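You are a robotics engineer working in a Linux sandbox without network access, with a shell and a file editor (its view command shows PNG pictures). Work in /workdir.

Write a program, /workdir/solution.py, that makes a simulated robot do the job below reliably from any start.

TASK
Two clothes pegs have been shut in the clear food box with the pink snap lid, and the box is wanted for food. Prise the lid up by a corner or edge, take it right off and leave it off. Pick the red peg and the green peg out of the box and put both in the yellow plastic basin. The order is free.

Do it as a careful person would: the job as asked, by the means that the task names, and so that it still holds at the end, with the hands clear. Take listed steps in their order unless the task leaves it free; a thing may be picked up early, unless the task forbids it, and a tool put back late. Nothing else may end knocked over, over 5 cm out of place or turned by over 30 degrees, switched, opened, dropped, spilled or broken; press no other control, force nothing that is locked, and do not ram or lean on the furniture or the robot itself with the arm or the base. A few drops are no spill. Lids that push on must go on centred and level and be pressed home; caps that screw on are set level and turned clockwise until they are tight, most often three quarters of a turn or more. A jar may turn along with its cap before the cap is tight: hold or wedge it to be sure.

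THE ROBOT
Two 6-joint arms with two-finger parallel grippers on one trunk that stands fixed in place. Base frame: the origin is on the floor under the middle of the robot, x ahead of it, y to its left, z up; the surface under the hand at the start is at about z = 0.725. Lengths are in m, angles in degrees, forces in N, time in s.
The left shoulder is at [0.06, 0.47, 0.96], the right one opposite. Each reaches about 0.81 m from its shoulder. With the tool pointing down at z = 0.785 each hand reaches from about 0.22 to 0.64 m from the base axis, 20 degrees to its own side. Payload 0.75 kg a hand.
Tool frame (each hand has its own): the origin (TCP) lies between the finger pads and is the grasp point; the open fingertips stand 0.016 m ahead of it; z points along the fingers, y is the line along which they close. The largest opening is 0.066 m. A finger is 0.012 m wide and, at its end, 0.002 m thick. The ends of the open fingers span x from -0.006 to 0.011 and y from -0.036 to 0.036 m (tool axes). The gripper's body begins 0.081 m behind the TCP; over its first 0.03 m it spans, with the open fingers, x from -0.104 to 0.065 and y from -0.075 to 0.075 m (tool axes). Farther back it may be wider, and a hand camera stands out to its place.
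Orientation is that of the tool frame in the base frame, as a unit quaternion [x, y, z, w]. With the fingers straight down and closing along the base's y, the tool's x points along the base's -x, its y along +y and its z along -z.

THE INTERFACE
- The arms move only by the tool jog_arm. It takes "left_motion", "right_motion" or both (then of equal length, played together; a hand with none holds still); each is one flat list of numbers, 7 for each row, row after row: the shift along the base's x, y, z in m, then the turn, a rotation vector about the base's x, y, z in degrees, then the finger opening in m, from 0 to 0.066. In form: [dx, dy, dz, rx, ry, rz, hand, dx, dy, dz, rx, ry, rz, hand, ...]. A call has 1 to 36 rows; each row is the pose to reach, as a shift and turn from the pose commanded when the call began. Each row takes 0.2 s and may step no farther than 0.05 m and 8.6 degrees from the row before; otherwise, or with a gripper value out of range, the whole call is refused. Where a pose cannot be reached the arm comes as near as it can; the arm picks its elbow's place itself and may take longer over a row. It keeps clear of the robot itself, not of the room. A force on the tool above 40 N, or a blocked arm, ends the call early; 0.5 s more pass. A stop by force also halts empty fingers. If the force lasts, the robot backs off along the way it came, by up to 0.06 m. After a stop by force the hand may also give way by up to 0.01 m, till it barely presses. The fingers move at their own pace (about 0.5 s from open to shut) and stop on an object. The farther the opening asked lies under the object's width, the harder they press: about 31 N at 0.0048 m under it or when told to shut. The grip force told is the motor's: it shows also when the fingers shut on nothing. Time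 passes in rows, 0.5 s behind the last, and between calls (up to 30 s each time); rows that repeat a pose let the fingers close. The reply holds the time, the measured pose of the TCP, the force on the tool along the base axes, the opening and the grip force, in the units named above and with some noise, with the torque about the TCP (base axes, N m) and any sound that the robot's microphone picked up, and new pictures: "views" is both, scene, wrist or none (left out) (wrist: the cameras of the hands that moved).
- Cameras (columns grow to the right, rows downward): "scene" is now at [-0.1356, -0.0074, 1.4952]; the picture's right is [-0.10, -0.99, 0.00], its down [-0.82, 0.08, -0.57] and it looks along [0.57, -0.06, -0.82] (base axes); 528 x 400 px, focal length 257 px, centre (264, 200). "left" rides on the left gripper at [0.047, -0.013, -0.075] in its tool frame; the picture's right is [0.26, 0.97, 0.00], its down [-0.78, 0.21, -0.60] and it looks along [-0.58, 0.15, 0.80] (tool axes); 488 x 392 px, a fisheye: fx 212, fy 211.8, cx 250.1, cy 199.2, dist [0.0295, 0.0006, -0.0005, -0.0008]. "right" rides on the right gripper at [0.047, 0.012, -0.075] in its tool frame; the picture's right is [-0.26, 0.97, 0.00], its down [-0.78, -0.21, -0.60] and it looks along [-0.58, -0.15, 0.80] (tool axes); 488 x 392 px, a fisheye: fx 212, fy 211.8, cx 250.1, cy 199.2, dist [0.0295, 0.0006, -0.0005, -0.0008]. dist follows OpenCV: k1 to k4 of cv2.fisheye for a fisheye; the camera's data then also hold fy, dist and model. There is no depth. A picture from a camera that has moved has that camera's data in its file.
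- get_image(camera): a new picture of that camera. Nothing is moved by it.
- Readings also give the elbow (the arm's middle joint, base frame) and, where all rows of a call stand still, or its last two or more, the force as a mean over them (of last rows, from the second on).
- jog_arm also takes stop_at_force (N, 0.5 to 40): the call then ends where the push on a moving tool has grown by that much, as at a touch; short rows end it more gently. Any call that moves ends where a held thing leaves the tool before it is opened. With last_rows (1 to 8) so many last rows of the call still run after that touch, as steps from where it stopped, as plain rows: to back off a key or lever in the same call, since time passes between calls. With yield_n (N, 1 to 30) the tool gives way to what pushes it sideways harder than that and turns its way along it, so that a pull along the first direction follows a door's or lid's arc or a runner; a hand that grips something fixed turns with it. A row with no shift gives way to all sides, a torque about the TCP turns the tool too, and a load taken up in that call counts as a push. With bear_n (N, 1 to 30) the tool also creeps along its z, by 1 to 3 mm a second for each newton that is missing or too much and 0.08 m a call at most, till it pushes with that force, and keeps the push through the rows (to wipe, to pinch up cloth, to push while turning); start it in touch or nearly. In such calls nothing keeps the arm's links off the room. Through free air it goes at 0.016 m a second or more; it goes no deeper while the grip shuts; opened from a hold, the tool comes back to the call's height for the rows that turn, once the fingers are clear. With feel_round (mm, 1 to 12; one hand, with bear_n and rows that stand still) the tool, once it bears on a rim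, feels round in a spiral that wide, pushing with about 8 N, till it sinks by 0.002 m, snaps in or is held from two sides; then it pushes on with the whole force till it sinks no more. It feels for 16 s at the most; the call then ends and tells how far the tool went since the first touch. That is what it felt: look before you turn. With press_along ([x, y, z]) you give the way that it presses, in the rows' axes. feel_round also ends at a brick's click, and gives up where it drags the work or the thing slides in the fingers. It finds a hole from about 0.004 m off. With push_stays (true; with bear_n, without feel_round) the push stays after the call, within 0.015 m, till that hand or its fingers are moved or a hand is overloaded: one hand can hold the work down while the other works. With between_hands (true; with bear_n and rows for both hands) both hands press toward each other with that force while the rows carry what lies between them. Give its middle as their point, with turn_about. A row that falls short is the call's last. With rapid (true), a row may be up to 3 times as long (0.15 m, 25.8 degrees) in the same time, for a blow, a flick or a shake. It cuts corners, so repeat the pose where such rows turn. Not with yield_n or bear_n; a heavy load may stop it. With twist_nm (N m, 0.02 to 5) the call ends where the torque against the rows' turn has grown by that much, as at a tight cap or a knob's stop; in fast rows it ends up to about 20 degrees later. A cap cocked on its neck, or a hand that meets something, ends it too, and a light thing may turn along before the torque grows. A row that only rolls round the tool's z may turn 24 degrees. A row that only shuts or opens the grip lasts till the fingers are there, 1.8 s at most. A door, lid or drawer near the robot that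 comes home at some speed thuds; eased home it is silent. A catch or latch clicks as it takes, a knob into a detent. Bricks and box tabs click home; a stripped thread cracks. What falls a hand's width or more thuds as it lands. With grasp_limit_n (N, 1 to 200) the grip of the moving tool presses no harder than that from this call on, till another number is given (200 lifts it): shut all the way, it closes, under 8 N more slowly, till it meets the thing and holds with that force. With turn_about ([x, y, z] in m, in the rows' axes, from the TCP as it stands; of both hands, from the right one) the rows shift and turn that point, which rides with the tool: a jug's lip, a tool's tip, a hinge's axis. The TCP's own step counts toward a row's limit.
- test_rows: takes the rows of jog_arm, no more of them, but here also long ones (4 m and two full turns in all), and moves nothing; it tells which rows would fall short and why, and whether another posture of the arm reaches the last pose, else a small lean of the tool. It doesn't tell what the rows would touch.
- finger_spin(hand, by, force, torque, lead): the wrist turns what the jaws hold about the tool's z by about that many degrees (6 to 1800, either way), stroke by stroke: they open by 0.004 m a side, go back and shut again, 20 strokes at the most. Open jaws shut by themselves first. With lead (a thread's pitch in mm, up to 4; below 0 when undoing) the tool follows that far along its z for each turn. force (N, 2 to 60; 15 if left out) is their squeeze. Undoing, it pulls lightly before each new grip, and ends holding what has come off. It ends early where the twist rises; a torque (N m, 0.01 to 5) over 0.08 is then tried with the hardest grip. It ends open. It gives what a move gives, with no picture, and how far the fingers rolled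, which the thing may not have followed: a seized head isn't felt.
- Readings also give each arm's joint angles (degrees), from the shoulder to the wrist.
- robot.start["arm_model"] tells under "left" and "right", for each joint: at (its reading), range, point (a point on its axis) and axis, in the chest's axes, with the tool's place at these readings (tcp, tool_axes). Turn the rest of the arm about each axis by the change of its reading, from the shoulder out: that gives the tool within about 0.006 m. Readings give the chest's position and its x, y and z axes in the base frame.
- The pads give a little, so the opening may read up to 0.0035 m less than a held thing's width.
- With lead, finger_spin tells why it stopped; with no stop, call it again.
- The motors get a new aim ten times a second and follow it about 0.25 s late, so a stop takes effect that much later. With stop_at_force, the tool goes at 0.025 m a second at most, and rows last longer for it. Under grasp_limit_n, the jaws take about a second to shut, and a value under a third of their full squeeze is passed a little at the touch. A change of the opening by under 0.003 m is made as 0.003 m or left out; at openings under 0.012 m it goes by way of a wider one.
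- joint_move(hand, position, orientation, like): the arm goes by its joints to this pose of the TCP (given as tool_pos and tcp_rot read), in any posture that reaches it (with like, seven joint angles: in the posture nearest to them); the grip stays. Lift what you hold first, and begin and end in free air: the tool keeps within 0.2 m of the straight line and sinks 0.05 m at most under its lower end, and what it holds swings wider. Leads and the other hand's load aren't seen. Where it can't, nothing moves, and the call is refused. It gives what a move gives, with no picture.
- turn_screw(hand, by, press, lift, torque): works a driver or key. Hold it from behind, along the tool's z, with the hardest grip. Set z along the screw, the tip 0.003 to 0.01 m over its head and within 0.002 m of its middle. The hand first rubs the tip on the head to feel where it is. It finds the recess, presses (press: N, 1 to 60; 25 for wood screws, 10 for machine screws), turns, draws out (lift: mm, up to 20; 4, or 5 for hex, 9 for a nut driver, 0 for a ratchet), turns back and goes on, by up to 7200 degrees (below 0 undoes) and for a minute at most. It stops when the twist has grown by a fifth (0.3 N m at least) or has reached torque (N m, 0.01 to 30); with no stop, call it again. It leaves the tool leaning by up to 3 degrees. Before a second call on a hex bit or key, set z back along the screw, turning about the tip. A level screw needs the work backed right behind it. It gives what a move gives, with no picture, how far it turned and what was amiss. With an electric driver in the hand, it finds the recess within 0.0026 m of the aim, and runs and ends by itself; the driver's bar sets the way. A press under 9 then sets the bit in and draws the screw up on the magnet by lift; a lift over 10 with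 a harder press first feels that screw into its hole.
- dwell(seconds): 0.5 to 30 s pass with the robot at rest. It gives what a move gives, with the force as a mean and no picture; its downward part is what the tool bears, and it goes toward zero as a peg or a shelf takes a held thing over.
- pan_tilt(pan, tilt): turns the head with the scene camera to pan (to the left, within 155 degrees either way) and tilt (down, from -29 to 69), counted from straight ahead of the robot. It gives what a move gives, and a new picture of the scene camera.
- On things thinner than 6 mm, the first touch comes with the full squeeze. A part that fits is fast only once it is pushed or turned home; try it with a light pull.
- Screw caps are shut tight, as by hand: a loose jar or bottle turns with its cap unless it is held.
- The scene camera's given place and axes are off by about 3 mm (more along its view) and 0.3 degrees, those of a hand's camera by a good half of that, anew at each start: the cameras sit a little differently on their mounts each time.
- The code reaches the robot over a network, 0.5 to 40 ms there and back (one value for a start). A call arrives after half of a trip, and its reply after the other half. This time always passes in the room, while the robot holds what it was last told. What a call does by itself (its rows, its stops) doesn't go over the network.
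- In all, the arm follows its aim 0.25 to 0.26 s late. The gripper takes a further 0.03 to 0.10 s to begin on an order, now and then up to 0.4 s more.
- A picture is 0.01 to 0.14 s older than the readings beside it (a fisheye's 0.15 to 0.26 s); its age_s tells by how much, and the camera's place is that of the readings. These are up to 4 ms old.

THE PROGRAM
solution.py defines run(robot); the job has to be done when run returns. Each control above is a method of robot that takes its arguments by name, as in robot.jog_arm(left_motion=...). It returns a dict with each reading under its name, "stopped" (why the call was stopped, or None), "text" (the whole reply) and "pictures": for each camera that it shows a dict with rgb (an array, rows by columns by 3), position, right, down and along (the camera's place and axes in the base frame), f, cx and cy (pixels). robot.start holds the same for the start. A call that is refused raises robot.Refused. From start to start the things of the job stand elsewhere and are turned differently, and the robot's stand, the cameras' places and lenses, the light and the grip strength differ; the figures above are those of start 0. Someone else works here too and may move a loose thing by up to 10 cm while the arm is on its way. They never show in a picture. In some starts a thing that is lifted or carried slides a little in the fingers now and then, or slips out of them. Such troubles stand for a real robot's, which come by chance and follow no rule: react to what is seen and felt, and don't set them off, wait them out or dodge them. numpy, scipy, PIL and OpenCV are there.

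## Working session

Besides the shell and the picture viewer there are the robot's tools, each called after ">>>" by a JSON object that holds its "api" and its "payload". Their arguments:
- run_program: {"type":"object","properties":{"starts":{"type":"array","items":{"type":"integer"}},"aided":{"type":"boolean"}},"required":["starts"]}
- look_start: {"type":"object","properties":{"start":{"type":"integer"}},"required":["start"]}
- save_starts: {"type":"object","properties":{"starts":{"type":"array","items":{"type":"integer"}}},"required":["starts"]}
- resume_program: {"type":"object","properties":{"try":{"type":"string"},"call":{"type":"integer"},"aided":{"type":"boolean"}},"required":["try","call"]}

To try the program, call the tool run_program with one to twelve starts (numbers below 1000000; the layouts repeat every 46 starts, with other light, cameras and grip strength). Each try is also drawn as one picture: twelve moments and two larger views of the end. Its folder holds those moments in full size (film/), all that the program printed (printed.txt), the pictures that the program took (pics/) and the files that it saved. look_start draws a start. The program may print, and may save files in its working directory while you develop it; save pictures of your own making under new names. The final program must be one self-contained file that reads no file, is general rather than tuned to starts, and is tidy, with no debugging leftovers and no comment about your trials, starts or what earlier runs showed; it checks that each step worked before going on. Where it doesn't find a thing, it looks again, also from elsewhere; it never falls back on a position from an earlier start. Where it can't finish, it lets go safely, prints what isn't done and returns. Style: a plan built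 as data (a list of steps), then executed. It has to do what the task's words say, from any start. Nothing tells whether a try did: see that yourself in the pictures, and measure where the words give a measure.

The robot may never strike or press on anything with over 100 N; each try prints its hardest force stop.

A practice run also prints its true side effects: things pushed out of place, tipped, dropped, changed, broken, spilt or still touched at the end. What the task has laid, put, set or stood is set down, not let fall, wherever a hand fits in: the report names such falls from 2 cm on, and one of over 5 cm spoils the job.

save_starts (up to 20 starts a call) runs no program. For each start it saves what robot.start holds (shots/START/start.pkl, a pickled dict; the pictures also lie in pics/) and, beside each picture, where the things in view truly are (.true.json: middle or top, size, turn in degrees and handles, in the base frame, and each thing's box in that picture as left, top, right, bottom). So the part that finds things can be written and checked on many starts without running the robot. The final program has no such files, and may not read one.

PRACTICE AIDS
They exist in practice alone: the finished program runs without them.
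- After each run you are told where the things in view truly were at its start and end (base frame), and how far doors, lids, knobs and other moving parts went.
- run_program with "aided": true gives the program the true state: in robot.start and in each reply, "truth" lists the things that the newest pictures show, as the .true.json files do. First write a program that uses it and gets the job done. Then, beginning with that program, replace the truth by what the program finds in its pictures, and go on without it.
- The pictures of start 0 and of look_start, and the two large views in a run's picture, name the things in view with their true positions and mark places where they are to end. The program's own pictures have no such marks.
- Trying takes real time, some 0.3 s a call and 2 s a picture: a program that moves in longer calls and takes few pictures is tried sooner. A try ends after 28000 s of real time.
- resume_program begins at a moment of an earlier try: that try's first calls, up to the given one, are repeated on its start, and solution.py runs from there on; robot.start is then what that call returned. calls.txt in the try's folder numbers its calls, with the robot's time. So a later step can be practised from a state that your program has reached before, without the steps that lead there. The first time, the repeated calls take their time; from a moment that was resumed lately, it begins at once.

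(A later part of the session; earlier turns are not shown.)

```bash
cd /workdir; sed -n 1,420p dev/main.py
```

```text
"""Prise the lid off the food box and put the two clothes pegs in the basin.

The head camera tells roughly where things are.  Each contact is then aimed
with the camera of the hand that makes it, by fitting the outline of a model
of the thing, so that the errors of that arm's readings cancel out.
Lengths are in metres, angles in degrees, forces in newtons.
"""

from collections import namedtuple

import cv2
import numpy as np
from scipy.ndimage import distance_transform_edt, map_coordinates
from scipy.optimize import least_squares
from scipy.spatial.transform import Rotation


class Setback(Exception):
    """A step did not work out; it may be tried again."""


class Refusal(Setback):
    """The robot refused a call, so nothing has moved."""


# ------------------------------------------------------------------ geometry

UP = np.array([0.0, 0.0, 1.0])
LEVEL = np.eye(3)
STILL = np.zeros(6)  # a move is a shift followed by a rotation vector


def unit(vector):
    return np.asarray(vector, float) / np.linalg.norm(vector)


def turn(rotvec):
    return Rotation.from_rotvec(np.radians(rotvec)).as_matrix()


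def rotvec_of(rotation):
    return np.degrees(Rotation.from_matrix(rotation).as_rotvec())


def bearing(vector):
    return np.degrees(np.arctan2(vector[1], vector[0]))


def elevation(vector):
    return np.degrees(np.arctan2(vector[2], np.hypot(vector[0], vector[1])))


def apart(a, b):
    """Distance on the table plane."""
    return np.hypot(a[0] - b[0], a[1] - b[1])


def frame(z, near_x):
    z = unit(z)
    x = unit(near_x - z * (near_x @ z))
    return np.c_[x, np.cross(z, x), z]


def aim(heading, pitch, roll=0):
    """Tool orientation with the fingers `pitch` below the horizon; at roll 0 the camera is under them."""
    return turn(heading * UP) @ turn([0, 90 + pitch, 0]) @ turn(roll * UP)


class Pose(namedtuple("Pose", "position rotation")):
    def at(self, points):
        """Points of this frame in the base frame."""
        return self.position + np.asarray(points) @ self.rotation.T

    def local(self, points):
        return (np.asarray(points) - self.position) @ self.rotation

    def carry(self, pose):
        """A pose of this frame in the base frame."""
        return Pose(self.at(pose.position), self.rotation @ pose.rotation)

    def inverse(self):
        return Pose(self.local(np.zeros(3)), self.rotation.T)

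    def moved(self, move):
        return Pose(self.position + move[:3], turn(move[3:]) @ self.rotation)

    def move_to(self, other):
        return np.r_[other.position - self.position, rotvec_of(other.rotation @ self.rotation.T)]

    @property
    def heading(self):
        return bearing(self.rotation[:, 0])

    def levelled(self):
        return Pose(self.position, turn(self.heading * UP))


# -------------------------------------------------------------------- things

TABLE_Z = 0.725
BOX_FLOOR_Z = TABLE_Z + 0.039
LID_Z = TABLE_Z + 0.091
BASIN_DEPTH = 0.047
BASIN_RIM_Z = TABLE_Z + 0.051
PEG_HEIGHT = 0.010


def ring(half_x, half_y, z, power=2):
    """A superellipse: a circle, or with a higher power a rounded rectangle."""
    angles = np.linspace(0, 2 * np.pi, 48, endpoint=False)
    c, s = np.cos(angles), np.sin(angles)
    radius = (np.abs(c) ** power + np.abs(s) ** power) ** (-1 / power)
    return np.c_[half_x * radius * c, half_y * radius * s, np.full(len(c), z)]


def prism(corners, height):
    return np.array([(x, y, z) for x, y in corners for z in (-height / 2, height / 2)])


# A shape is a union of convex bodies.  `tint` picks its pixels from log(R/G) and log(B/G),
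# `contrast` weighs R, G and B so that it stands out, and `headings` are the ways its
# x axis may lie against the long axis of its silhouette.
Shape = namedtuple("Shape", "name bodies tint contrast headings")

LID = Shape(
    "lid",
    [np.vstack([ring(0.0568, 0.0789, -0.0047, 5), ring(0.0573, 0.0794, 0.0034, 5),
                ring(0.0566, 0.0787, 0.0046, 5)])],
    lambda red, blue: (red > 0.1) & (red + blue > 0.25) & (blue > 0.17 * red),
    (1, -2, 1), (-90,))
BASIN = Shape(
    "basin",
    [np.vstack([ring(0.07, 0.07, -0.001), ring(0.07, 0.07, -0.004), ring(0.044, 0.044, -0.05)])],
    lambda red, blue: (blue < -0.55) & (red > 0) & (red < 0.08 - 0.28 * blue),
    (0.5, 0.5, -1), (0,))
PEG_BODIES = [  # the nose points along x
    prism([(0.031, 0.0043), (0.031, -0.0043), (-0.002, -0.0066), (-0.002, 0.0066)], PEG_HEIGHT),
    prism([(-0.031, 0.0112), (-0.031, 0.0078), (-0.002, 0), (0.002, 0), (0, 0.0065)], PEG_HEIGHT),
    prism([(-0.031, -0.0112), (-0.031, -0.0078), (-0.002, 0), (0.002, 0), (0, -0.0065)], PEG_HEIGHT)]
PEGS = {
    "red": Shape("red peg", PEG_BODIES,
                 lambda red, blue: (red > 0.36) & (blue < 0.15 * red) & (blue > -0.45 * red),
                 (1, -1.3, 0.3), (0, 180)),
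    "green": Shape("green peg", PEG_BODIES,
                   lambda red, blue: (red < -0.18) & (blue < 0.4 * red),
                   (-1, 1, 0), (0, 180))}


# -------------------------------------------------------------------- vision

# Corners of one finger in the tool frame, with its pad at y = 0.
FINGER = np.array([
    (0.0085, 0, 0.016), (-0.001, 0, 0.016), (0.0085, 0.002, 0.016), (0.022, 0, -0.04),
    (-0.015, 0, -0.06), (0.028, 0, -0.058), (0.022, 0.018, -0.035), (-0.015, 0.018, -0.035),
    (0.028, 0.03, -0.058), (0.028, 0.03, -0.045)])


def disc(radius):
    return cv2.getStructuringElement(cv2.MORPH_ELLIPSE, (2 * radius + 1, 2 * radius + 1))


def grown(mask, radius=1):
    return cv2.dilate(mask.astype(np.uint8), disc(radius)) > 0


def white_balance(rgb):
    """Channel gains that make the bright surfaces of a picture grey."""
    pixels = rgb.reshape(-1, 3).astype(float) + 1
    bright = pixels[pixels[:, 1] >= np.percentile(pixels[:, 1], 70)]
    return np.median(bright[:, 1:2] / bright, axis=0)


class Picture:
    def __init__(self, data, gains):
        self.origin = np.array(data["position"])
        self.axes = np.c_[data["right"], data["down"], data["along"]]
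        self.focal = np.array([data["f"], data.get("fy", data["f"])])
        self.centre = np.array([data["cx"], data["cy"]]) - 0.5
        self.fisheye = [*data["dist"][::-1], 1] if data.get("model") == "fisheye" else None
        self.rgb = (data["rgb"] * gains).astype(np.float32)
        smooth = cv2.GaussianBlur(self.rgb, (0, 0), 0.8) + 5
        self.red, self.blue = (np.log(smooth[..., k] / smooth[..., 1]) for k in (0, 2))
        self.brightness = smooth.max(axis=2)
        rows, columns = np.indices(self.red.shape)
        self.hidden = np.ones(self.red.shape, bool)
        self.hidden[4:-4, 4:-4] = False
        if self.fisheye:
            self.hidden |= np.hypot(columns - self.centre[0], rows - self.centre[1]) > 238

    def project(self, points):
        local = (np.atleast_2d(points) - self.origin) @ self.axes
        off_axis = np.hypot(local[:, 0], local[:, 1]) + 1e-12
        angle = np.arctan2(off_axis, local[:, 2])
        radius = angle * np.polyval(self.fisheye, angle ** 2) if self.fisheye else np.tan(angle)
        return self.centre + self.focal * local[:, :2] * (radius / off_axis)[:, None]

    def rays(self, pixels):
        flat = (np.atleast_2d(pixels) - self.centre) / self.focal
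        radius = np.hypot(flat[:, 0], flat[:, 1]) + 1e-12
        angle = np.arctan(radius)
        for _ in range(8 if self.fisheye else 0):
            angle = radius / np.polyval(self.fisheye, angle ** 2)
        return np.c_[flat * (np.sin(angle) / radius)[:, None], np.cos(angle)] @ self.axes.T

    def on_level(self, pixels, z):
        """Where the rays of these pixels come down to the height z."""
        rays = self.rays(pixels)
        return self.origin + rays * ((z - self.origin[2]) / np.minimum(rays[:, 2], -0.05))[:, None]

    def silhouette(self, bodies):
        mask = np.zeros(self.red.shape, np.uint8)
        for points in bodies:
            cv2.fillConvexPoly(mask, cv2.convexHull(self.project(points).round().astype(np.int32)), 1)
        return mask

    def hide(self, bodies):
        blend = np.linspace(0, 1, 6)[:, None, None, None]  # a fisheye bends the edges between corners
        dense = [(body[:, None] * blend + body[None] * (1 - blend)).reshape(-1, 3) for body in bodies]
        self.hidden |= grown(self.silhouette(dense), 5)

    def blobs(self, shape, least=6):
        """Connected patches of the shape's colour, as masks, the largest first."""
        mask = (shape.tint(self.red, self.blue) & (self.brightness > 35)).astype(np.uint8)
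        count, labels = cv2.connectedComponents(cv2.morphologyEx(mask, cv2.MORPH_CLOSE, disc(2)))
        sizes = np.bincount(labels[mask > 0], minlength=count)
        return [labels == k for k in np.argsort(-sizes)[:8] if k and sizes[k] >= least]

    def outline(self, shape, blob):
        """Points on the free edge of a blob, to a fraction of a pixel."""
        contours = cv2.findContours(blob.astype(np.uint8), cv2.RETR_EXTERNAL, cv2.CHAIN_APPROX_NONE)[0]
        contour = max(contours, key=len)[:, 0]
        free = ~self.hidden[contour[:, 1], contour[:, 0]]
        if len(shape.bodies) == 1:  # dents in a convex thing's outline belong to what lies before it
            hull = cv2.convexHull(contour)
            free &= [cv2.pointPolygonTest(hull, point, True) < 2.5 for point in contour.astype(float).tolist()]
        tangent = np.roll(contour, -3, axis=0) - np.roll(contour, 3, axis=0)
        normal = tangent[:, ::-1] * [-1, 1] / (np.linalg.norm(tangent, axis=1, keepdims=True) + 1e-9)
        offsets = np.arange(-3.5, 3.6, 0.25)
        probes = contour[:, None] + normal[:, None] * offsets[None, :, None]
        profile = map_coordinates(self.rgb @ np.float32(shape.contrast), [probes[..., 1], probes[..., 0]],
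                                  order=1, mode="nearest")
        inner, outer = profile[:, :10].mean(axis=1), profile[:, -5:].mean(axis=1)
        share = np.clip((profile - outer[:, None]) / np.maximum(inner - outer, 1)[:, None], 0, 1)
        edge = contour + normal * (offsets[0] + 0.25 * (share.sum(axis=1) - 0.5))[:, None]
        return edge[free & (inner - outer > 15)]


def angle_outside(origin, rays, body):
    """How far each ray passes outside a convex body, in radians (negative inside)."""
    corners = body - origin
    corners /= np.linalg.norm(corners, axis=1, keepdims=True)
    view = frame(corners.mean(axis=0), np.array([0.3, 0.5, 0.8]))
    flat = corners @ view
    hull = corners[cv2.convexHull(np.float32(1000 * flat[:, :2] / flat[:, 2:]), returnPoints=False)[:, 0]]
    normals = np.cross(hull, np.roll(hull, -1, axis=0))
    normals /= np.linalg.norm(normals, axis=1, keepdims=True) + 1e-12
    return (rays @ (normals * -np.sign(normals @ view[:, 2])[:, None]).T).max(axis=1)


def fit_outline(picture, shape, edge, guess, spread):
    """The pose near `guess` (by `spread`: millimetres and degrees) whose outline follows `edge`."""
    rays = picture.rays(edge)

    def posed(change):
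        return Pose(guess.position + change[:3] / 1000, turn(change[3:]) @ guess.rotation)

    def misfit(change, tolerance):
        pose = posed(change)
        gaps = np.min([angle_outside(picture.origin, rays, pose.at(body)) for body in shape.bodies], axis=0)
        gaps = (gaps * picture.focal[0] + 0.3) / tolerance
        return np.r_[0.5 * tolerance * np.sign(gaps) * np.sqrt(np.log1p(gaps ** 2)), change / spread]

    change = np.zeros(6)
    for tolerance in (20, 4, 1):
        change = least_squares(misfit, change, args=(tolerance,), max_nfev=20, ftol=1e-4).x
    return posed(change)


def blob_poses(picture, shape, blob, z):
    """Level poses at the height z that lie along a blob."""
    points = picture.on_level(np.argwhere(blob)[:, ::-1], z)
    middle = points.mean(axis=0)
    long_axis = np.linalg.eigh(np.cov((points - middle)[:, :2].T))[1][:, 1]
    heading = bearing(long_axis) % 180
    return [Pose(middle, turn((heading + offset) * UP)) for offset in shape.headings]


def find(picture, shape, guess, spread, within, share=0.6):
    """The pose of the shape if the picture shows that share of it so near the guess, else None."""
    best, best_match = None, share
    shown = ~picture.hidden
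    expected = picture.silhouette([guess.at(body) for body in shape.bodies]) > 0
    blobs = picture.blobs(shape, least=max(6, (expected & shown).sum() // 12))
    for blob in blobs[:4]:
        edge = picture.outline(shape, blob)
        if len(edge) < 20:
            continue
        guesses = [guess] if (blob & expected).any() else []
        guesses += [pose for pose in blob_poses(picture, shape, blob, guess.position[2])
                    if apart(pose.position, guess.position) < within]
        for start in guesses:
            pose = fit_outline(picture, shape, edge, start, np.array(spread, float))
            model = picture.silhouette([pose.at(body) for body in shape.bodies]) > 0
            seen = blob | (model & np.any(blobs, axis=0))
            either = (model | seen) & shown
            match = (either & grown(model) & grown(seen)).sum() / max(either.sum(), 1)
            if match > best_match and np.linalg.norm(pose.position - guess.position) < within:
                best, best_match = pose, match
            if best_match > 0.9:
                return best
    return best


class TableMap:
    """How far each place within the arms' reach is from anything that is not bare table."""

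    CELL = 0.005

    def __init__(self, picture, beside):
        xs, ys = np.arange(0.15, 0.9, self.CELL), np.arange(-0.7, 1.0, self.CELL)
        self.corner = np.array([xs[0], ys[0]])
        self.points = np.stack(np.broadcast_arrays(xs[:, None], ys[None], TABLE_Z), axis=-1)
        pixels = picture.project(self.points.reshape(-1, 3)).T[::-1]
        look = np.stack([map_coordinates(layer, pixels, order=1, cval=9).reshape(len(xs), len(ys))
                         for layer in (picture.red, picture.blue, np.log(picture.brightness))], axis=-1)
        distance = np.linalg.norm(self.points[..., :2] - beside[:2], axis=-1)
        around = (distance > 0.17) & (distance < 0.26) & (self.points[..., 0] > beside[0] - 0.1)
        odd = look - np.median(look[around], axis=0)
        bare = (np.abs(odd[..., :2]) < [0.07, 0.1]).all(axis=-1) & (odd[..., 2] > -0.3) & (odd[..., 2] < 0.5)
        labels = cv2.connectedComponents(cv2.morphologyEx(bare.astype(np.uint8), cv2.MORPH_OPEN, disc(1)))[1]
        table = bare & (np.bincount(labels[around], minlength=labels.max() + 1) > 30)[labels]
        self.room = distance_transform_edt(np.pad(table, 1))[1:-1, 1:-1] * self.CELL

    def room_at(self, points):
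        cells = (np.atleast_2d(points)[:, :2] - self.corner) / self.CELL
        return map_coordinates(self.room, cells.T, order=1)


# ---------------------------------------------------------------------- arms

TIP = np.array([0.003, 0.0, 0.016])  # midway between the fingertips, in the tool frame
HAND_CORNERS = np.array([(-0.104, 0, -0.1), (0, 0.075, -0.1), (0, -0.075, -0.1)])
STAND_X, STAND_Z = 0.232, 0.83  # the hand's corners must stay ahead of the robot's stand or above it
WIDEST = 0.066
BEST_LEAN = 12  # keeps the backs of the fingers off the box's far wall
CLEAR_Z = LID_Z + 0.13  # at this height a hand in any orientation clears the things of the job


class Chain:
    """Joint model of one arm: turret, shoulder, elbow and a roll-pitch-roll wrist."""

    JOINTS = [0, 1, 3, 4, 5, 6]
    STIFFNESS = np.array([250, 180, 330, 400, 400, 400])  # N m per radian
    # By friction the first three joints trail their commands: so far turning back, so far turning on.
    PLAY = np.array([[-0.15, -2.25, -0.65], [0.15, -0.2, 0.05]])

    def __init__(self, start, side):
        model = start["arm_model"][side]
        chest = Pose(np.array(start["chest position"]), np.array(start["chest axes"]).T)
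        self.zero, self.limits = (np.array(model[key])[self.JOINTS] for key in ("at", "range"))
        self.points = chest.at(np.array(model["point"])[self.JOINTS])
        self.axes = [unit(chest.rotation @ model["axis"][k]) for k in self.JOINTS]
        self.tool = Pose(chest.at(model["tcp"]), turn(rotvec_of(chest.rotation @ np.array(model["tool_axes"]).T)))
        self.shoulder, elbow, wrist = self.points[[1, 2, 4]]
        self.upper, self.fore = elbow - self.shoulder, wrist - elbow
        self.hand_length = np.linalg.norm(self.tool.position - wrist)

    def displacement(self, angles):
        moved = Pose(np.zeros(3), LEVEL)
        for angle, zero, point, axis in zip(angles, self.zero, self.points, self.axes):
            spin = turn((angle - zero) * axis)
            moved = Pose(moved.at(point - spin @ point), moved.rotation @ spin)
        return moved

    def pose(self, angles):
        return self.displacement(angles).carry(self.tool)

    def arm_angles(self, tool):
        """Angles of the first three joints, which bring the wrist to its place."""
        span = tool.at([0, 0, -self.hand_length]) - self.shoulder
        length, upper, fore = (np.linalg.norm(v) for v in (span, self.upper, self.fore))
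        lift, dip = (np.degrees(np.arccos(np.clip((a * a + length * length - b * b) / (2 * a * length), -1, 1)))
                     for a, b in ((upper, fore), (fore, upper)))
        return self.zero[:3] + [(bearing(span) - bearing(self.upper + self.fore)) * self.axes[0][2],
                                elevation(self.upper) - elevation(span) - lift,
                                lift + dip - elevation(self.upper) + elevation(self.fore)]

    def posture(self, tool, bend):
        """Joint angles with the wrist bent down (1) or up (-1), or None near a limit or a singularity."""
        length = np.linalg.norm(tool.at([0, 0, -self.hand_length]) - self.shoulder)
        if not 0.15 < length < np.linalg.norm(self.upper) + np.linalg.norm(self.fore) - 0.02:
            return None
        arm = self.arm_angles(tool)
        straight, carried = self.pose([*arm, 0, 0, 0]).rotation, self.displacement(arm).rotation
        forearm = frame(straight[:, 2], carried @ self.axes[2])
        wrist = forearm.T @ tool.rotation @ straight.T @ forearm
        angles = np.r_[arm, np.degrees([
            np.arctan2(*bend * wrist[:2, 2] * [1, -1]) * np.sign(carried @ self.axes[3] @ forearm[:, 2]),
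            np.arccos(np.clip(wrist[2, 2], -1, 1)) * bend,
            np.arctan2(*bend * wrist[2, :2]) * np.sign(self.axes[5] @ self.tool.rotation[:, 2])])]
        margin = np.minimum(angles - self.limits[:, 0], self.limits[:, 1] - angles)
        return angles if (margin > [5, 4, 5, 8, 5, 15]).all() and abs(angles[4]) > 15 else None

    def swung(self, tool, change):
        """Where a tool pose goes when the first three joints turn by so much."""
        angles = self.arm_angles(tool)
        return self.displacement(angles + change).carry(self.displacement(angles).inverse().carry(tool))

    def move(self, angles, change):
        return self.pose(angles).move_to(self.pose(angles + change))

    def levers(self, angles):
        """For each joint, the torque that it takes per unit of force and of torque at the tool."""
        return np.array([self.move(angles, nudge) for nudge in 0.01 * np.eye(6)]) * np.repeat([np.degrees(100), 100], 3)


def tool_pose(point, rotation, tip=TIP):
    return Pose(np.asarray(point) - rotation @ tip, rotation)
```

```bash
cd /workdir; sed -n 420,860p dev/main.py
```

```text
def raised(tool, height):
    return Pose(tool.position + height * UP, tool.rotation)


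def hover(tool, height):
    """A tool pose drawn back along the fingers."""
    return Pose(tool.at([0, 0, -height]), tool.rotation)


class Arm:
    def __init__(self, job, side):
        self.job, self.side = job, side
        self.chain = Chain(job.robot.start, side)
        self.opening = WIDEST
        self.play = Chain.PLAY.mean(axis=0)
        self.load = None  # the name of what the fingers hold
        self.held = None  # the pose of a held peg in the tool frame
        self.sag = 0.012  # how much higher the fingertips read than they are
        self.mirror = np.array([1, np.sign(self.chain.shoulder[1]), 1])
        self.rest = self.chain.shoulder + self.mirror * [0.26, 0.1, 0.03]

    def read(self, name):
        return self.job.reply[f"{self.side}_{name}"]

    @property
    def tool(self):
        return Pose(np.array(self.read("tool_pos")), Rotation.from_quat(self.read("tcp_rot")).as_matrix())

    @property
    def tip(self):
        return self.tool.at(TIP)

    @property
    def angles(self):
        return np.array(self.read("joint angles"))[Chain.JOINTS]

    @property
    def efforts(self):
        """The joints' torques beyond those that bear the arm."""
        return -self.chain.levers(self.angles) @ np.r_[self.read("wrist_force"), self.read("torque")]

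    def can_reach(self, *tools, bend=1):
        x, _, z = np.vstack([tool.at(HAND_CORNERS) for tool in tools]).T
        clear = ((x > STAND_X) | (z > STAND_Z)).all()
        return clear and all(self.chain.posture(tool, bend) is not None for tool in tools)

    def command(self, control, aimed, **arguments):
        """Make a call that aims the first three joints at these angles, and note how far they trail."""
        self.play = Chain.PLAY[1] * [0, 1, 0]  # as it is left if the call ends in a stop
        self.job.call(control, **arguments)
        self.play = np.clip(aimed - self.chain.arm_angles(self.tool), *Chain.PLAY)

    def motion(self, moves):
        return {f"{self.side}_motion": np.ravel([[*move, self.opening] for move in moves]).tolist()}

    def play_rows(self, moves, aimed):
        self.command("jog_arm", aimed, **self.motion(moves))

    def jog(self, move, pace=0.035, hold=0, uptake=1):
        """Shift and turn the command, after taking up the play of the joints that have to reverse."""
        start, end = self.tool, self.tool.moved(move)
        change = self.chain.arm_angles(end) - self.chain.arm_angles(start)
        play = self.play + uptake * np.select([change < -0.12, change > 0.12], Chain.PLAY - self.play)
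        first, last = (start.move_to(self.chain.swung(tool, play - self.play)) for tool in (start, end))
        count = int(min(32, 1 + max(np.linalg.norm(move[:3]) / pace, np.linalg.norm(move[3:]) / 7)))
        self.play_rows([*np.linspace(first, last, count + 1), *[last] * hold], self.chain.arm_angles(end) + play)

    def reach(self, tool, tries=1, near=0.0015, **style):
        """Command what is missing to the pose, again and again: the soft joints stop short of a command."""
        for _ in range(tries):
            self.jog(self.tool.move_to(tool), **style)
            if np.linalg.norm(tool.at(TIP) - self.tip) < near:
                break

    def slide(self, shift, **style):
        self.reach(Pose(self.tool.position + shift, self.tool.rotation), **style)

    def sink(self, tool):
        """Lower the hand to a pose, at last in small steps, till it touches down; tells whether it did."""
        self.reach(raised(tool, 0.009), pace=0.006)
        lags = [0]
        while self.tool.position[2] > tool.position[2] - 0.03:
            goal = self.tool.position[2] - 0.004
            self.slide(-0.004 * UP)
            lags.append(self.tool.position[2] - goal)
            if sum(lags[-2:]) > 0.005:
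                self.slide(sum(lags[-3:]) * UP, uptake=0.3)  # eases the pressure without lifting
                return True
        return False

    def rise(self, height):
        """Leave a touch straight upward, so that nothing is dragged along, then draw back along the fingers."""
        self.slide(0.025 * UP, tries=2, near=0.012, pace=0.008)
        self.reach(hover(self.tool, height - 0.025), tries=2, near=0.015, pace=0.015)

    def overhead(self, tool, bend):
        """A pose at the clear height over this one, drawn in as far as the arm's length asks."""
        inward = unit((self.chain.shoulder - tool.position) * [1, 1, 0])
        high = raised(tool, max(0, CLEAR_Z - tool.position[2]))
        poses = [Pose(high.position + draw * inward, tool.rotation) for draw in np.arange(0, 0.13, 0.02)]
        return next((pose for pose in poses if self.can_reach(pose, bend=bend)), poses[0])

    def swing(self, tool, bend):
        posture = self.chain.posture(tool, bend)
        if posture is None:
            raise Setback(f"the {self.side} arm does not reach there")
        self.command("joint_move", posture[:3], hand=self.side, position=tool.position.tolist(),
                     orientation=Rotation.from_matrix(tool.rotation).as_quat().tolist(),
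                     like=np.insert(posture, 2, 0).tolist())

    def travel(self, tool, bend=1):
        """Go to a pose in free air by way of the clear height, in two legs if there is no direct way."""
        if self.tool.position[2] < CLEAR_Z - 0.03:
            self.reach(self.overhead(self.tool, np.sign(self.angles[4])))
        high = self.overhead(tool, bend)
        try:
            self.swing(high, bend)
        except Refusal:
            halfway = np.r_[(self.tool.position + high.position)[:2] / 2, CLEAR_Z + 0.04]
            self.swing(Pose(halfway, aim(bearing(halfway - self.chain.shoulder), 60)), 1)
            self.swing(high, bend)
        self.reach(tool, tries=2, near=0.008)

    def park(self):
        if apart(self.tool.position, self.rest) > 0.05:
            self.travel(Pose(self.rest, aim(0, 90)))

    def grip(self, opening):
        self.opening = opening
        self.jog(STILL, hold=2)

    def holds(self, least, most):
        return self.opening == 0 and least < self.read("opening") < most

    def upright(self, point, headings, most_lean):
        """An orientation with the fingers down on a point, at the first heading that the wrist can roll to.

        The hand leans toward the shoulder as far as it takes to keep the elbow bent:
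        in a stretched arm the joints' friction reads as a large force.  It leans less to its sides,
        so that both fingertips come down.
        """
        for heading in headings:
            away = (point - self.chain.shoulder) @ turn(heading * UP) * [1, 0.5, 0]
            for lean in [*range(BEST_LEAN, most_lean + 1, 3), *range(BEST_LEAN - 3, -7, -3)]:
                tool = tool_pose(point, turn(heading * UP) @ turn(lean * unit(np.cross(away, UP))) @ aim(0, 90))
                posture = self.chain.posture(tool, 1)
                if (posture is not None and posture[2] > 72 - 0.6 * lean and abs(posture[5] - self.angles[5]) < 170
                        and self.can_reach(hover(tool, -0.02), hover(tool, 0.12))):
                    return tool.rotation
        return None

    def look(self):
        self.jog(STILL)
        picture = self.job.picture("get_image", self.side, camera=self.side)
        finger = FINGER + [0, self.read("opening") / 2, 0]
        picture.hide([self.tool.at(finger * [1, side, 1]) for side in (-1, 1)])
        if self.load in PEGS:
            picture.hide([self.tool.at(self.held.at(np.vstack(PEG_BODIES)))])
        return picture


# ----------------------------------------------------------------------- job

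HEAD_VIEWS = [(8, 52), (-20, 48), (30, 48), (0, 64)]  # pan and tilt
HEAD_SPREAD = (30, 30, 4, 3, 3, 15)  # how far off a guess may be, in millimetres and degrees
LOOSE_SPREAD = (50, 50, 40, 10, 10, 30)
HAND_SPREAD = (30, 30, 30, 6, 6, 10)
CLOSE_SPREAD = (8, 8, 8, 2, 2, 4)
BASIN_SPREAD = (30, 30, 20, 2, 2, 1)
PEG_SPREAD = (30, 30, 30, 1.5, 1.5, 30)


class Job:
    """The robot, its last readings and what is known of the things."""

    def __init__(self, robot):
        self.robot, self.reply = robot, robot.start
        self.gains = {name: white_balance(data["rgb"]) for name, data in robot.start["pictures"].items()}
        self.arms = self.left, self.right = Arm(self, "left"), Arm(self, "right")
        self.box = self.lid = self.basin = self.table = None
        self.lid_state = "shut"  # then "loose", then "lifted"
        self.prise_count = 0
        self.pinch_missed = False
        self.handled = False  # whether the hands have been at the box since the last survey
        self.upset = STILL.copy()  # how far they have moved it in all
        self.pegs = {}  # where each was last seen or let go
        self.missed = {colour: [] for colour in PEGS}  # places where it has since been sought in vain

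    def send(self, control, **arguments):
        """Make a call and listen for the lid."""
        try:
            reply = getattr(self.robot, control)(**arguments)
        except self.robot.Refused as refusal:
            raise Refusal(f"{control} was refused: {refusal}") from None
        heard = str(reply.get("heard"))
        if self.lid_state == "shut" and "pop" in heard:
            self.lid_state = "loose"
        elif "snap" in heard and (self.lid_state == "loose" or self.left.load == "lid"):
            self.lid_state = "shut"
        return reply

    def call(self, control, **arguments):
        self.reply = self.send(control, **arguments)
        if self.reply["stopped"]:
            raise Setback(self.reply["stopped"])

    def picture(self, control, name, **arguments):
        return Picture(self.send(control, **arguments)["pictures"][name], self.gains[name])

    def head_views(self):
        for arm in self.arms:
            arm.park()
        for pan, tilt in HEAD_VIEWS:
            yield self.picture("pan_tilt", "scene", pan=pan, tilt=tilt)

    def jog_both(self, aims, changes):
        """Change the aims of the joints of both arms at once."""
        left, right = (arm.motion([arm.chain.move(angles, share * change) for share in (0.35, 0.7, 1, 1, 1)])
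                       for arm, angles, change in zip(self.arms, aims, changes))
        self.call("jog_arm", **left, **right)


def survey(job):
    """Find the lid, the basin and the bare table with the head camera."""
    middle = np.array([0.5, 0.0, 0.0])
    on_box = job.lid_state != "lifted"
    height, spread = (LID_Z, HEAD_SPREAD) if on_box else (BASIN_RIM_Z, LOOSE_SPREAD)
    lid = basin = None
    for picture in job.head_views():
        basin = basin or find(picture, BASIN, Pose(middle + BASIN_RIM_Z * UP, LEVEL), HEAD_SPREAD, 0.6)
        lid = lid or find(picture, LID, Pose(middle + height * UP, LEVEL), spread, 0.9)
        if basin and lid:
            if on_box:
                job.upset += job.box.move_to(lid.levelled()) if job.handled else STILL
                job.box, job.handled = lid.levelled(), False
            job.lid, job.basin, job.table = lid, basin, TableMap(picture, job.box.position)
            return
    raise Setback("the lid and the basin are not both in sight")


# ------------------------------------------------------------------- the lid
# Places are given in the lid's frame, whose y axis runs along the box toward the left hand.
# They are those of the left hand; the right hand takes their mirror image.

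# A way to hold the hand and its fingers, the point of them that is aimed, and the bend of the wrist.
Touch = namedtuple("Touch", "rotation opening tip bend", defaults=(TIP, 1))


def backing(slant, pitch):
    """The wide open hand with the edge of its lower pad flat against the end wall."""
    fingers = aim(slant - 90, pitch)[:, 2]
    rotation = frame(fingers, np.cross(fingers, [0, 1, 0]))
    return Touch(rotation, WIDEST, np.array([0.004, -WIDEST / 2 * np.sign(rotation[2, 1]), 0.016]))


def prising(slant, pitch):
    """The hand with the corner of its lower pad on the end wall; the fingers' shells would slide there."""
    fingers = aim(slant - 90, pitch)[:, 2]
    rotation = frame(fingers, np.array([0, 1, -0.1])) @ turn(-3 * UP)
    return Touch(rotation, 0.008, np.array([-0.001, 0, 0.016]), -1)


BACKINGS = [backing(slant, pitch) for pitch in (36, 32, 28) for slant in (10, 0, 20, 30, 40)]
BACK_PATH = [(-0.02, 0.12, 0.07), (0, 0.10, 0.01), (0, 0.086, -0.027), (0, 0.0735, -0.027)]
PRISES = [prising(slant, 14) for slant in (32, 25, 18, 40, 48)]
PRISE_PATH = [(-0.01, 0.14, 0.075), (0, 0.11, 0.048), (0.003, 0.094, -0.017), (0.003, 0.0755, -0.017)]
PUSHES = [*(Touch(aim(-90, pitch, roll), 0.036) for roll in (180, 0) for pitch in (55, 62, 48, 68)),
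          *BACKINGS, *(Touch(aim(-90, pitch, roll), 0.036) for pitch in (76, 84) for roll in (0, 180))]
PINCHES = [Touch(aim(-90, 10, roll), 0.032) for roll in (90, 270)]
PINCH_PATH = [(0, 0.13, 0.06), (0, 0.10, 0.004), (0, 0.071, 0.004)]
WALLS = (0.060, 0.078)  # how far the long walls and the end walls are from the middle
LATER_SHOVE = np.array([0.008, -0.014, 0])  # taking the lid and the pegs moves the light box by about this much
CLAMP_FORCE = 26
CLAMP_SHARES = np.array([[1, 1, 0.9, 1, 1, 1], [1, 1.2, 0.65, 1, 1, 1]])  # of the joints' loads; friction bears the rest
LAY_PATH = [(0.06, 22), (0.04, 30), (0.022, 38), (0.012, 44)]  # height of the fingertips, pitch


class Route(namedtuple("Route", "arm touch path")):
    """The places that a hand passes on its way to the box."""

    def pose(self, lid, stage):
        mirror = self.arm.mirror
        rotation = lid.rotation @ (self.touch.rotation * np.outer(mirror, mirror))
        return tool_pose(lid.at(mirror * self.path[stage]), rotation, mirror * self.touch.tip)

    def begin(self, lid):
        self.arm.opening = self.touch.opening
        self.arm.travel(self.pose(lid, 0), self.touch.bend)


def route_to(arm, lid, touches, path):
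    """The route with the first of the touches that the arm reaches, or None."""
    for touch in touches:
        route = Route(arm, touch, path)
        poses = [route.pose(lid, stage) for stage in range(len(path))]
        if arm.can_reach(arm.overhead(poses[0], touch.bend), *poses, bend=touch.bend):
            return route
    return None


def need_route(arm, lid, touches, path):
    route = route_to(arm, lid, touches, path)
    if route is None:
        raise Setback(f"the {arm.side} hand does not reach the box")
    return route


def see_lid(arm, expected, spread, within):
    lid = find(arm.look(), LID, expected, spread, within)
    if lid is None:
        raise Setback(f"the {arm.side} hand does not see the lid where it was")
    return lid


def squared(job, lid):
    """A pose of the lid, turned back toward the way the box stood before the hands turned it."""
    return Pose(lid.position, turn(-np.clip(job.upset[5], -15, 15) * UP) @ lid.rotation)


def push_route(arm, lid, touch, shift, depth):
    """The route of a hand that pushes by this much in the lid's axes, with its fingertips so far under the lid."""
    shift = shift * arm.mirror
    axis = np.argmax(np.abs(shift[:2]))
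    length, way = abs(shift[axis]), np.sign(shift[axis]) * LEVEL[axis]
    course = way + np.clip(shift / length - way, -0.2, 0.2) * [1, 1, 0]
    wall = -WALLS[axis] * course - depth * UP
    path = [wall - 0.036 * way + (depth + 0.05) * UP, wall - 0.026 * way,
            wall + length * course, wall + length * course - 0.015 * way]
    return route_to(arm, lid, [touch._replace(rotation=turn((bearing(way) + 90) * UP) @ touch.rotation)], path)


def push(job, shift, depth=0.03):
    """Push the box if a hand gets behind it, by choice with two fingertips apart so that it goes square."""
    routes = (push_route(arm, squared(job, job.lid), touch, shift, depth) for touch in PUSHES for arm in job.arms)
    route = next(filter(None, routes), None)
    if route is None:
        return
    arm = route.arm
    route.begin(squared(job, job.lid))
    lid = squared(job, see_lid(arm, job.lid, HAND_SPREAD, 0.05))
    job.handled = True
    arm.reach(route.pose(lid, 1), tries=3, near=0.003, pace=0.015)
    arm.reach(route.pose(lid, 2), tries=2, near=0.003, pace=0.005)
    arm.reach(route.pose(lid, 3))
    arm.reach(hover(arm.tool, 0.05))
    survey(job)


def prise_routes(job, lid):
    """Routes of the prising and the backing hand, for each way round that is in reach and clear of the basin."""
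    ways = [(route_to(priser, lid, PRISES, PRISE_PATH), route_to(backer, lid, BACKINGS, BACK_PATH))
            for priser, backer in (job.arms, job.arms[::-1])]
    return [(prise, back) for prise, back in ways if prise and back
            and apart(prise.pose(lid, 2).at([0, 0, -0.1]), job.basin.position) > 0.14]


def bring_in_reach(job):
    """Push the box toward the right hand if that cannot get to it.

    Before a long push it is drawn in, which keeps the left hand clear of what the box stands on.
    """
    for _ in range(4):
        distance = next((distance for distance in np.arange(0, 0.2, 0.005)
                         if prise_routes(job, Pose(job.lid.at([0, -distance, 0]), job.lid.rotation))), None)
        if distance is None:
            break
        if distance == 0:
            return
        if distance > 0.02 and job.upset[:3] @ job.box.rotation[:, 0] > -0.01:
            push(job, -np.clip(0.55 * distance, 0.02, 0.033) * LEVEL[0])
        else:
            push(job, -(distance + 0.013) * LEVEL[1])
    raise Setback("the box is out of the right hand's reach")


def squeeze(job):
    """The force between the hands along the box, from the efforts of the turrets, which rub least."""
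    levers = [-arm.mirror[1] * arm.chain.levers(arm.angles)[0, :2] for arm in job.arms]
    return np.linalg.solve(levers, [arm.efforts[0] for arm in job.arms]) @ job.box.rotation[:2, 1]


def clamp_box(job):
    """Press the hands toward each other; returns the joints' aims and the changes that end the pressure.

    The turrets make up the force and keep the hands from sliding along the walls.  In the right arm,
    which is the more stretched, every move jolts the force reading, so the left one finishes alone.
    """
    def span():
        return job.box.local(job.left.tip) - job.box.local(job.right.tip)

    first_span, last = span(), 0
    aims = first_aims = np.array([arm.angles + np.r_[arm.play, 0, 0, 0] for arm in job.arms])
    for stage, force in enumerate(CLAMP_FORCE * np.array([0.15, 0.4, 0.7, 1, 1, 1, 1])):
        slip, gap, _ = span() - first_span
        lack = force - squeeze(job)
        if abs(slip) > 0.018 or gap < -0.016 or (stage == 6 and lack > force / 2):
            job.jog_both(aims, first_aims - aims)
            raise Setback("the box does not stay between the hands")
        if force == last and lack < 1.5:
            break
        changes = np.zeros((2, 6))
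        for arm, shares, change in zip(job.arms, CLAMP_SHARES, changes):
            levers = arm.chain.levers(arm.angles)[:, :3] @ job.box.rotation[:, 1]
            torques = -arm.mirror[1] * levers * shares
            if force > last:
                wanted = np.r_[lack * torques[0], (force - last) * torques[1:]]
                wanted[1:3] += (last * torques - arm.efforts)[1:3] / (stage + 1.5)
                wanted[0] -= 0.35 * slip / levers[0] * Chain.STIFFNESS[0]
            else:
                wanted = 1.5 * lack * torques * (arm is job.left)
            change[:] = np.degrees(wanted / Chain.STIFFNESS)
        job.jog_both(aims, changes)
        aims, last = aims + changes, force
    return aims, first_aims - aims


def prise_lid(job):
    """Clamp the box endwise between the hands and spread the fingers of one under the lid's edge.

    The lower finger holds the wall down while the upper one lifts the lid.
    """
    if job.lid_state != "shut":
        return
    bring_in_reach(job)
    ways = prise_routes(job, job.lid)
    prise, back = ways[job.prise_count // 2 % len(ways)]
    prise.begin(job.lid)
    back.begin(job.lid)

    lid = see_lid(back.arm, job.lid, HAND_SPREAD, 0.05)
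    back.arm.reach(back.pose(lid, 1), tries=2, near=0.005)
    lid = see_lid(back.arm, lid, CLOSE_SPREAD, 0.02)
    job.handled = True
    for stage in (2, 3):
        back.arm.reach(back.pose(lid, stage), tries=2, near=0.003, pace=0.012)

    lid = see_lid(prise.arm, job.lid, HAND_SPREAD, 0.05)
    prise.arm.reach(prise.pose(lid, 1), tries=3, near=0.002, pace=0.012)
    lid = see_lid(prise.arm, lid, HAND_SPREAD, 0.02)
    lid = raised(lid, -0.003 * (job.prise_count % 2))
```

```bash
cd /workdir; sed -n 860,1300p dev/main.py
```

```text
    lid = raised(lid, -0.003 * (job.prise_count % 2))
    job.prise_count += 1
    for stage in (2, 3):
        prise.arm.reach(prise.pose(lid, stage), tries=3, near=0.002, pace=0.012)

    release = clamp_box(job)
    for opening in (0.022, 0.032, 0.044):
        if job.lid_state == "shut":
            prise.arm.grip(opening)
    prise.arm.grip(prise.arm.opening + 0.007)  # a lid that has only just let go would snap back
    job.jog_both(*release)
    outward = prise.arm.mirror[1] * job.box.rotation[:, 1]
    back.arm.slide(-0.015 * outward, tries=2, near=0.005, pace=0.008)
    prise.arm.grip(prise.touch.opening)  # lowers the lid and draws the fingertip out of its groove
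    prise.arm.slide(0.03 * outward, tries=2, near=0.005, pace=0.008)
    back.arm.reach(hover(back.arm.tool, 0.05), tries=2, near=0.015, pace=0.015)
    survey(job)
    if job.lid_state == "shut":
        raise Setback("the lid did not pop")


def return_box(job):
    for _ in range(2):
        back = -job.upset[:3] @ squared(job, job.box).rotation - LATER_SHOVE
        if np.linalg.norm(back[:2]) > 0.036 or abs(job.upset[5]) > 22:
            push(job, back * max(1, 0.015 / np.linalg.norm(back[:2])))


def lay_poses(place, roll):
    """Tool poses that lay a lid, held by its end, down on the table at a level pose."""
    return [tool_pose(place.at([0, 0.07, height]), place.rotation @ aim(-90, pitch, roll))
            for height, pitch in LAY_PATH]


def lid_place(job, roll):
    """The nearest stretch of bare table that has room for the lid and the hand behind it."""
    footprint = np.vstack([ring(0.058, 0.08, 0, 5), [(0, y, 0) for y in np.arange(-0.06, 0.17, 0.02)]])
    places = [Pose(np.array([job.box.position[0] + x, job.box.position[1] + y, TABLE_Z]), turn(heading * UP))
              for x in np.arange(-0.14, 0.15, 0.02) for y in np.arange(0.2, 0.45, 0.02) for heading in (0, 25)]

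    def cost(place):
        room = min(job.table.room_at(place.at(footprint)).min(), 0.03)
        return apart(place.position, job.box.position) + 0.002 * place.heading - 10 * room

    for place in sorted(places, key=cost):
        if job.left.can_reach(*lay_poses(raised(place, job.left.sag), roll)):
            return raised(place, job.left.sag)
    raise Setback("there is no place for the lid")


def lay_lid(job):
    """Set the held lid's far end on the table, then ease the grip and tip the hand out from under it."""
    left = job.left
    roll = 90 if left.tool.rotation[2, 1] > 0 else 270
    place = lid_place(job, roll)
    first, *rest = lay_poses(place, roll)
    left.reach(raised(first, max(0.05, left.tip[2] - first.at(TIP)[2])), pace=0.025)
    left.reach(first, tries=3, near=0.003, pace=0.012)
    left.load = None
    left.grip(0.016)
    for pose in rest:
        left.reach(pose, pace=0.006)
    left.grip(0.026)
    left.slide(0.03 * place.rotation[:, 1] + 0.006 * UP, pace=0.008)


def lift_lid(job):
    """Pinch the loose lid by its end and lift it clear of the box."""
    left = job.left
    pinch = need_route(left, job.lid, PINCHES, PINCH_PATH)
    pinch.begin(job.lid)
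    lid = see_lid(left, job.lid, HAND_SPREAD, 0.05)
    if job.lid_state == "loose":
        left.sag = lid.position[2] - LID_Z - 0.002
    left.reach(pinch.pose(lid, 1), tries=3, near=0.002, pace=0.02)
    lid = see_lid(left, lid, CLOSE_SPREAD, 0.02)
    job.handled = True
    left.reach(pinch.pose(lid, 2), tries=3, near=0.002, pace=0.006)
    left.grip(0)
    if job.lid_state == "shut" or not left.holds(0.004, 0.016):
        job.pinch_missed = job.lid_state != "shut"
        left.grip(pinch.touch.opening)
        raise Setback("the fingers did not get the loose lid")
    left.load, job.lid_state = "lid", "lifted"
    left.slide(0.06 * UP, tries=2, near=0.01, pace=0.01)


def lid_is_off(job):
    x, y, _ = np.abs(job.box.local(job.lid.position))
    return job.lid_state == "lifted" and (x > 0.13 or y > 0.17 or job.lid.position[2] < BOX_FLOOR_Z + 0.01)


def remove_lid(job):
    if not job.left.load:
        if lid_is_off(job):
            return
        if job.pinch_missed:  # the lid may have jumped back from the rim, so that its end does not stand out
            push(job, 0.02 * LEVEL[1], depth=0.003)
            job.pinch_missed = False
        prise_lid(job)
        return_box(job)
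        lift_lid(job)
    lay_lid(job)
    survey(job)
    if not lid_is_off(job):
        raise Setback("the lid is still at the box")


# ------------------------------------------------------------------ the pegs

EASY_LEAN, BASIN_LEAN, MOST_LEAN = 18, 33, 45
# The looks on the way down to a peg: what `find` needs, then the height to go to.
# From low down the box's wall may hide the peg's tails, so the last look hardly changes its height.
PEG_LOOKS = [(PEG_SPREAD, 0.2, 0.5, 0.08), (PEG_SPREAD, 0.03, 0.5, 0.025), ((8, 8, 1, 1, 1, 4), 0.015, 0.2, 0.025)]


def near_headings(heading):
    return [heading + change for change in (0, 30, -30, 60, -60, 90, -90)]


def box_floor(job):
    return job.box.position + (BOX_FLOOR_Z - LID_Z) * UP


def basin_floor(basin):
    return basin.position - BASIN_DEPTH * UP


def serves(arm, point, lean):
    return arm.upright(point, near_headings(0), lean) is not None


def nearest_arm(job, point):
    return min(job.arms, key=lambda arm: apart(arm.chain.shoulder, point))


def patches(picture, colour, z, near):
    """Rough poses of the patches of a peg's colour that are no larger than a peg, the nearest first."""
    found = []
    for blob in picture.blobs(PEGS[colour], least=3 if picture.fisheye is None else 25):
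        points = picture.on_level(np.argwhere(blob)[:, ::-1], z)
        if np.ptp(points, axis=0).max() < 0.1:
            found.append(blob_poses(picture, PEGS[colour], blob, z)[0])
    return sorted(found, key=lambda peg: apart(peg.position, near))


def expect_peg(job, colour):
    """Where to look for a peg: where it last was or, failing that, where the head camera sees its colour."""
    in_box = Pose(box_floor(job) + PEG_HEIGHT / 2 * UP, job.box.rotation)
    last, missed = job.pegs.get(colour, in_box), job.missed[colour]
    if not missed:
        return last

    def untried(places):
        return [place for place in places if apart(place.position, last.position) < 0.5
                and all(apart(place.position, other) > 0.04 for other in missed)]

    for picture in job.head_views():
        for place in untried(patches(picture, colour, TABLE_Z + 0.025, last.position)):
            return place
    return (untried([Pose(basin_floor(job.basin), LEVEL), in_box]) + [last])[0]


def go_over(job, arm, point, heading, height):
    """Send a free hand to look down on a point, with the other one out of its way."""
    for other in job.arms:
        if other is not arm:
            other.park()
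    rotation = arm.upright(point, near_headings((heading + 90) % 180 - 90), MOST_LEAN)
    if rotation is None:
        raise Setback(f"the {arm.side} hand does not reach there")
    arm.travel(hover(tool_pose(point, rotation), height))


def grasp_pose(arm, peg, other):
    """Fingers across the peg between its spring and its nose, where they best clear the other peg."""
    def clearance(offset):
        if other is None:
            return 0
        fingers = peg.at([(offset + x, y, 0) for x in (-0.009, 0, 0.009) for y in (-0.014, 0.014)])
        limbs = other.at([(x, side * (0.005 - min(x, 0) / 5), 0)
                          for x in np.linspace(-0.031, 0.031, 21) for side in (-1, 1)])
        return min(0.006, min(apart(finger, limb) for finger in fingers for limb in limbs))

    offset = max((0.007, 0.01, 0.013, 0.016, 0.019), key=clearance)
    point = peg.levelled().at([offset, 0, -PEG_HEIGHT / 2])
    headings = sorted((peg.heading, peg.heading + 180), key=lambda h: -aim(h, 90)[:, 0] @ arm.tool.rotation[:, 0])
    rotation = arm.upright(point, headings, MOST_LEAN)
    if rotation is None:
        raise Setback(f"the {arm.side} hand does not reach the peg")
    return tool_pose(point, rotation)


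def pick_peg(job, arm, colour, expected):
    """Come down on a peg in stages, looking anew at each, pinch it and lift it."""
    other_colour, = set(PEGS) - {colour}
    arm.opening = 0.026
    go_over(job, arm, expected.position, expected.heading, 0.12)
    peg, other = expected, None
    for spread, within, share, height in PEG_LOOKS:
        picture = arm.look()
        seen = find(picture, PEGS[colour], peg.levelled(), spread, within, share)
        if seen is None:
            if peg is expected:
                job.missed[colour].append(expected.position)
            raise Setback(f"the {arm.side} hand does not see the {colour} peg where it was")
        peg = job.pegs[colour] = seen
        job.missed[colour] = []
        other = find(picture, PEGS[other_colour], other or peg, PEG_SPREAD, 0.07) or other
        grasp = grasp_pose(arm, peg, other)
        arm.reach(raised(grasp, height), tries=3, near=0.002, pace=0.015)
    arm.sink(grasp)
    arm.grip(0)
    if not arm.holds(0.004, 0.019):
        arm.grip(0.026)
        raise Setback(f"the fingers did not get the {colour} peg")
    arm.load, arm.held = colour, grasp.inverse().carry(peg)
    floor = BOX_FLOOR_Z if apart(peg.position, job.box.position) < 0.13 else TABLE_Z
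    arm.sag = np.clip(arm.tip[2] - floor, -0.005, 0.03)
    arm.rise(0.09)


def setting_pose(arm, point, rotation):
    """The tool pose that has the middle of the held peg over a point, with the fingertips at its height."""
    return tool_pose(point + rotation @ (TIP - arm.held.position) * [1, 1, 0], rotation)


def carry(arm, point, height):
    """Take the held peg over a point at a safe height; returns the hand's orientation there."""
    rotation = arm.upright(point, near_headings(bearing(-arm.tool.rotation[:, 0])), MOST_LEAN)
    if rotation is None:
        raise Setback(f"the {arm.side} hand does not reach the place for the peg")
    above = hover(setting_pose(arm, point, rotation), height)
    safe = max(above.position[2], LID_Z + 0.06)
    if arm.tool.position[2] < safe - 0.02:
        arm.slide((safe - arm.tool.position[2]) * UP)
    arm.reach(Pose(np.r_[above.position[:2], safe], rotation), tries=2, near=0.01, pace=0.025)
    return rotation


def set_down(job, arm, point, rotation):
    """Lower the held peg till it touches down at about this point, let go and draw back."""
    tool = setting_pose(arm, point, rotation)
    for height in (arm.tool.position[2] - tool.position[2], 0.03):
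        arm.reach(raised(tool, height), tries=2, near=0.003, pace=0.015)
    if not arm.sink(tool):
        raise Setback("the peg did not touch down")
    job.pegs[arm.load], arm.load = arm.tool.carry(arm.held), None
    arm.grip(0.024)
    arm.rise(0.06)


def table_spot(job, arms):
    """A place of bare table, away from the box, that these arms reach with the least stretch."""
    points = job.table.points[::3, ::3].reshape(-1, 3)
    points = points[points[:, 0] > STAND_X + 0.04]
    stretch = np.max([np.linalg.norm((points - arm.chain.shoulder)[:, :2], axis=1) for arm in arms], axis=0)
    crowding = np.maximum(0.07 - job.table.room_at(points), 0)
    crowding += np.maximum(0.2 - np.linalg.norm((points - job.box.position)[:, :2], axis=1), 0)
    for point in points[np.argsort(np.maximum(stretch, 0.58) + 0.05 * stretch + 3 * crowding)[:100]]:
        if all(serves(arm, point, BASIN_LEAN) for arm in arms):
            return point
    raise Setback("there is no place on the table for the peg")


def put_on_table(job, arm, arms):
    spot = table_spot(job, arms) + arm.sag * UP
    set_down(job, arm, spot, carry(arm, spot, 0.1))


def see_basin(arm, expected, within):
    picture = arm.look()
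    basin = find(picture, BASIN, expected.levelled(), BASIN_SPREAD, within)
    if basin is None:
        raise Setback(f"the {arm.side} hand does not see the basin where it was")
    floor = basin_floor(basin)
    inside = {colour for colour in PEGS if colour != arm.load
              and any(apart(peg.position, floor) < 0.055 for peg in patches(picture, colour, floor[2] + 0.01, floor))}
    return basin, inside


def put_in_basin(job, arm):
    colour = arm.load
    carry(arm, basin_floor(job.basin), 0.15)
    basin, _ = see_basin(arm, job.basin, 0.05)
    rotation = carry(arm, basin_floor(basin), 0.12)
    aside = rotation @ [0, 0.011 if colour == "green" else -0.011, 0.02] * [1, 1, 0]  # room for the leaning fingers
    arm.reach(hover(setting_pose(arm, basin_floor(basin) + aside, rotation), 0.08), tries=2, near=0.005, pace=0.02)
    basin, _ = see_basin(arm, basin, 0.025)
    set_down(job, arm, basin_floor(basin) + aside, rotation)
    arm.reach(hover(setting_pose(arm, basin_floor(basin), rotation), 0.11), tries=2, near=0.015)
    if colour not in see_basin(arm, basin, 0.1)[1]:
        raise Setback(f"the {colour} peg is not seen in the basin")


def pegs_in_basin(job):
    arm = nearest_arm(job, job.basin.position)
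    arm.opening = WIDEST
    go_over(job, arm, basin_floor(job.basin), 0, 0.13)
    return see_basin(arm, job.basin, 0.05)[1]


def move_peg(job, colour):
    """Take a peg to the basin, handing it on by way of the table if one arm cannot do it all."""
    basin = basin_floor(job.basin)
    for _ in range(3):
        arm = next((arm for arm in job.arms if arm.load == colour), None)
        if arm is None:
            peg = expect_peg(job, colour)
            if apart(peg.position, basin) < 0.1 and colour in pegs_in_basin(job):
                return
            arm = nearest_arm(job, basin)
            if not serves(arm, peg.position, EASY_LEAN if apart(peg.position, job.box.position) < 0.13 else BASIN_LEAN):
                arm = nearest_arm(job, peg.position)
            pick_peg(job, arm, colour, peg)
        if arm is nearest_arm(job, basin) or serves(arm, basin, BASIN_LEAN):
            put_in_basin(job, arm)
            return
        put_on_table(job, arm, job.arms)
    raise Setback(f"the {colour} peg did not get to the basin")


def check_pegs(job):
    """Look into the basin once more and fetch a peg that is not there."""
    for colour in set(PEGS) - pegs_in_basin(job):
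        move_peg(job, colour)
        raise Setback(f"the {colour} peg had to be fetched again")


# ------------------------------------------------------------------ the plan

def clear_hands(job):
    for arm in job.arms:
        arm.park()


def regroup(job):
    """After a setback: note what was lost, draw the hands back the way they came and take a fresh look."""
    for arm in job.arms:
        if arm.load and not arm.holds(0.003, 0.02):
            if arm.load in PEGS:
                job.pegs[arm.load] = Pose(np.r_[arm.tip[:2], BOX_FLOOR_Z], LEVEL)
            arm.load = None
        if arm.load == "lid":
            return
        if arm.tip[2] < LID_Z + 0.03:
            arm.reach(hover(arm.tool, 0.05), tries=2, near=0.015, pace=0.015)
    survey(job)


def let_go(job):
    """Set down whatever is still held and draw the hands back."""
    for arm in job.arms:
        if arm.load == "lid":
            lay_lid(job)
        elif arm.load:
            put_on_table(job, arm, [arm])
    clear_hands(job)


Step = namedtuple("Step", "title action arguments tries")

PLAN = [
    Step("find the box and the basin", survey, (), 2),
    Step("prise the lid up", prise_lid, (), 7),
    Step("push the box back", return_box, (), 3),
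    Step("take the lid off", remove_lid, (), 6),
    Step("put the green peg in the basin", move_peg, ("green",), 8),
    Step("put the red peg in the basin", move_peg, ("red",), 8),
    Step("check the basin", check_pegs, (), 4),
    Step("clear the hands", clear_hands, (), 2),
]
GIVE_UP = Step("let go", let_go, (), 3)


def carry_out(job, step):
    for attempt in range(step.tries):
        try:
            if attempt:
                regroup(job)
            step.action(job, *step.arguments)
            return True
        except Setback as setback:
            print(f"{step.title}: {setback}")
    return False


def run(robot):
    job = Job(robot)
    for index, step in enumerate(PLAN):
        if not carry_out(job, step):
            carry_out(job, GIVE_UP)
            print("Not done:", "; ".join(step.title for step in PLAN[index:]))
            return
    print("Done: the lid is off and both pegs are in the basin.")
```

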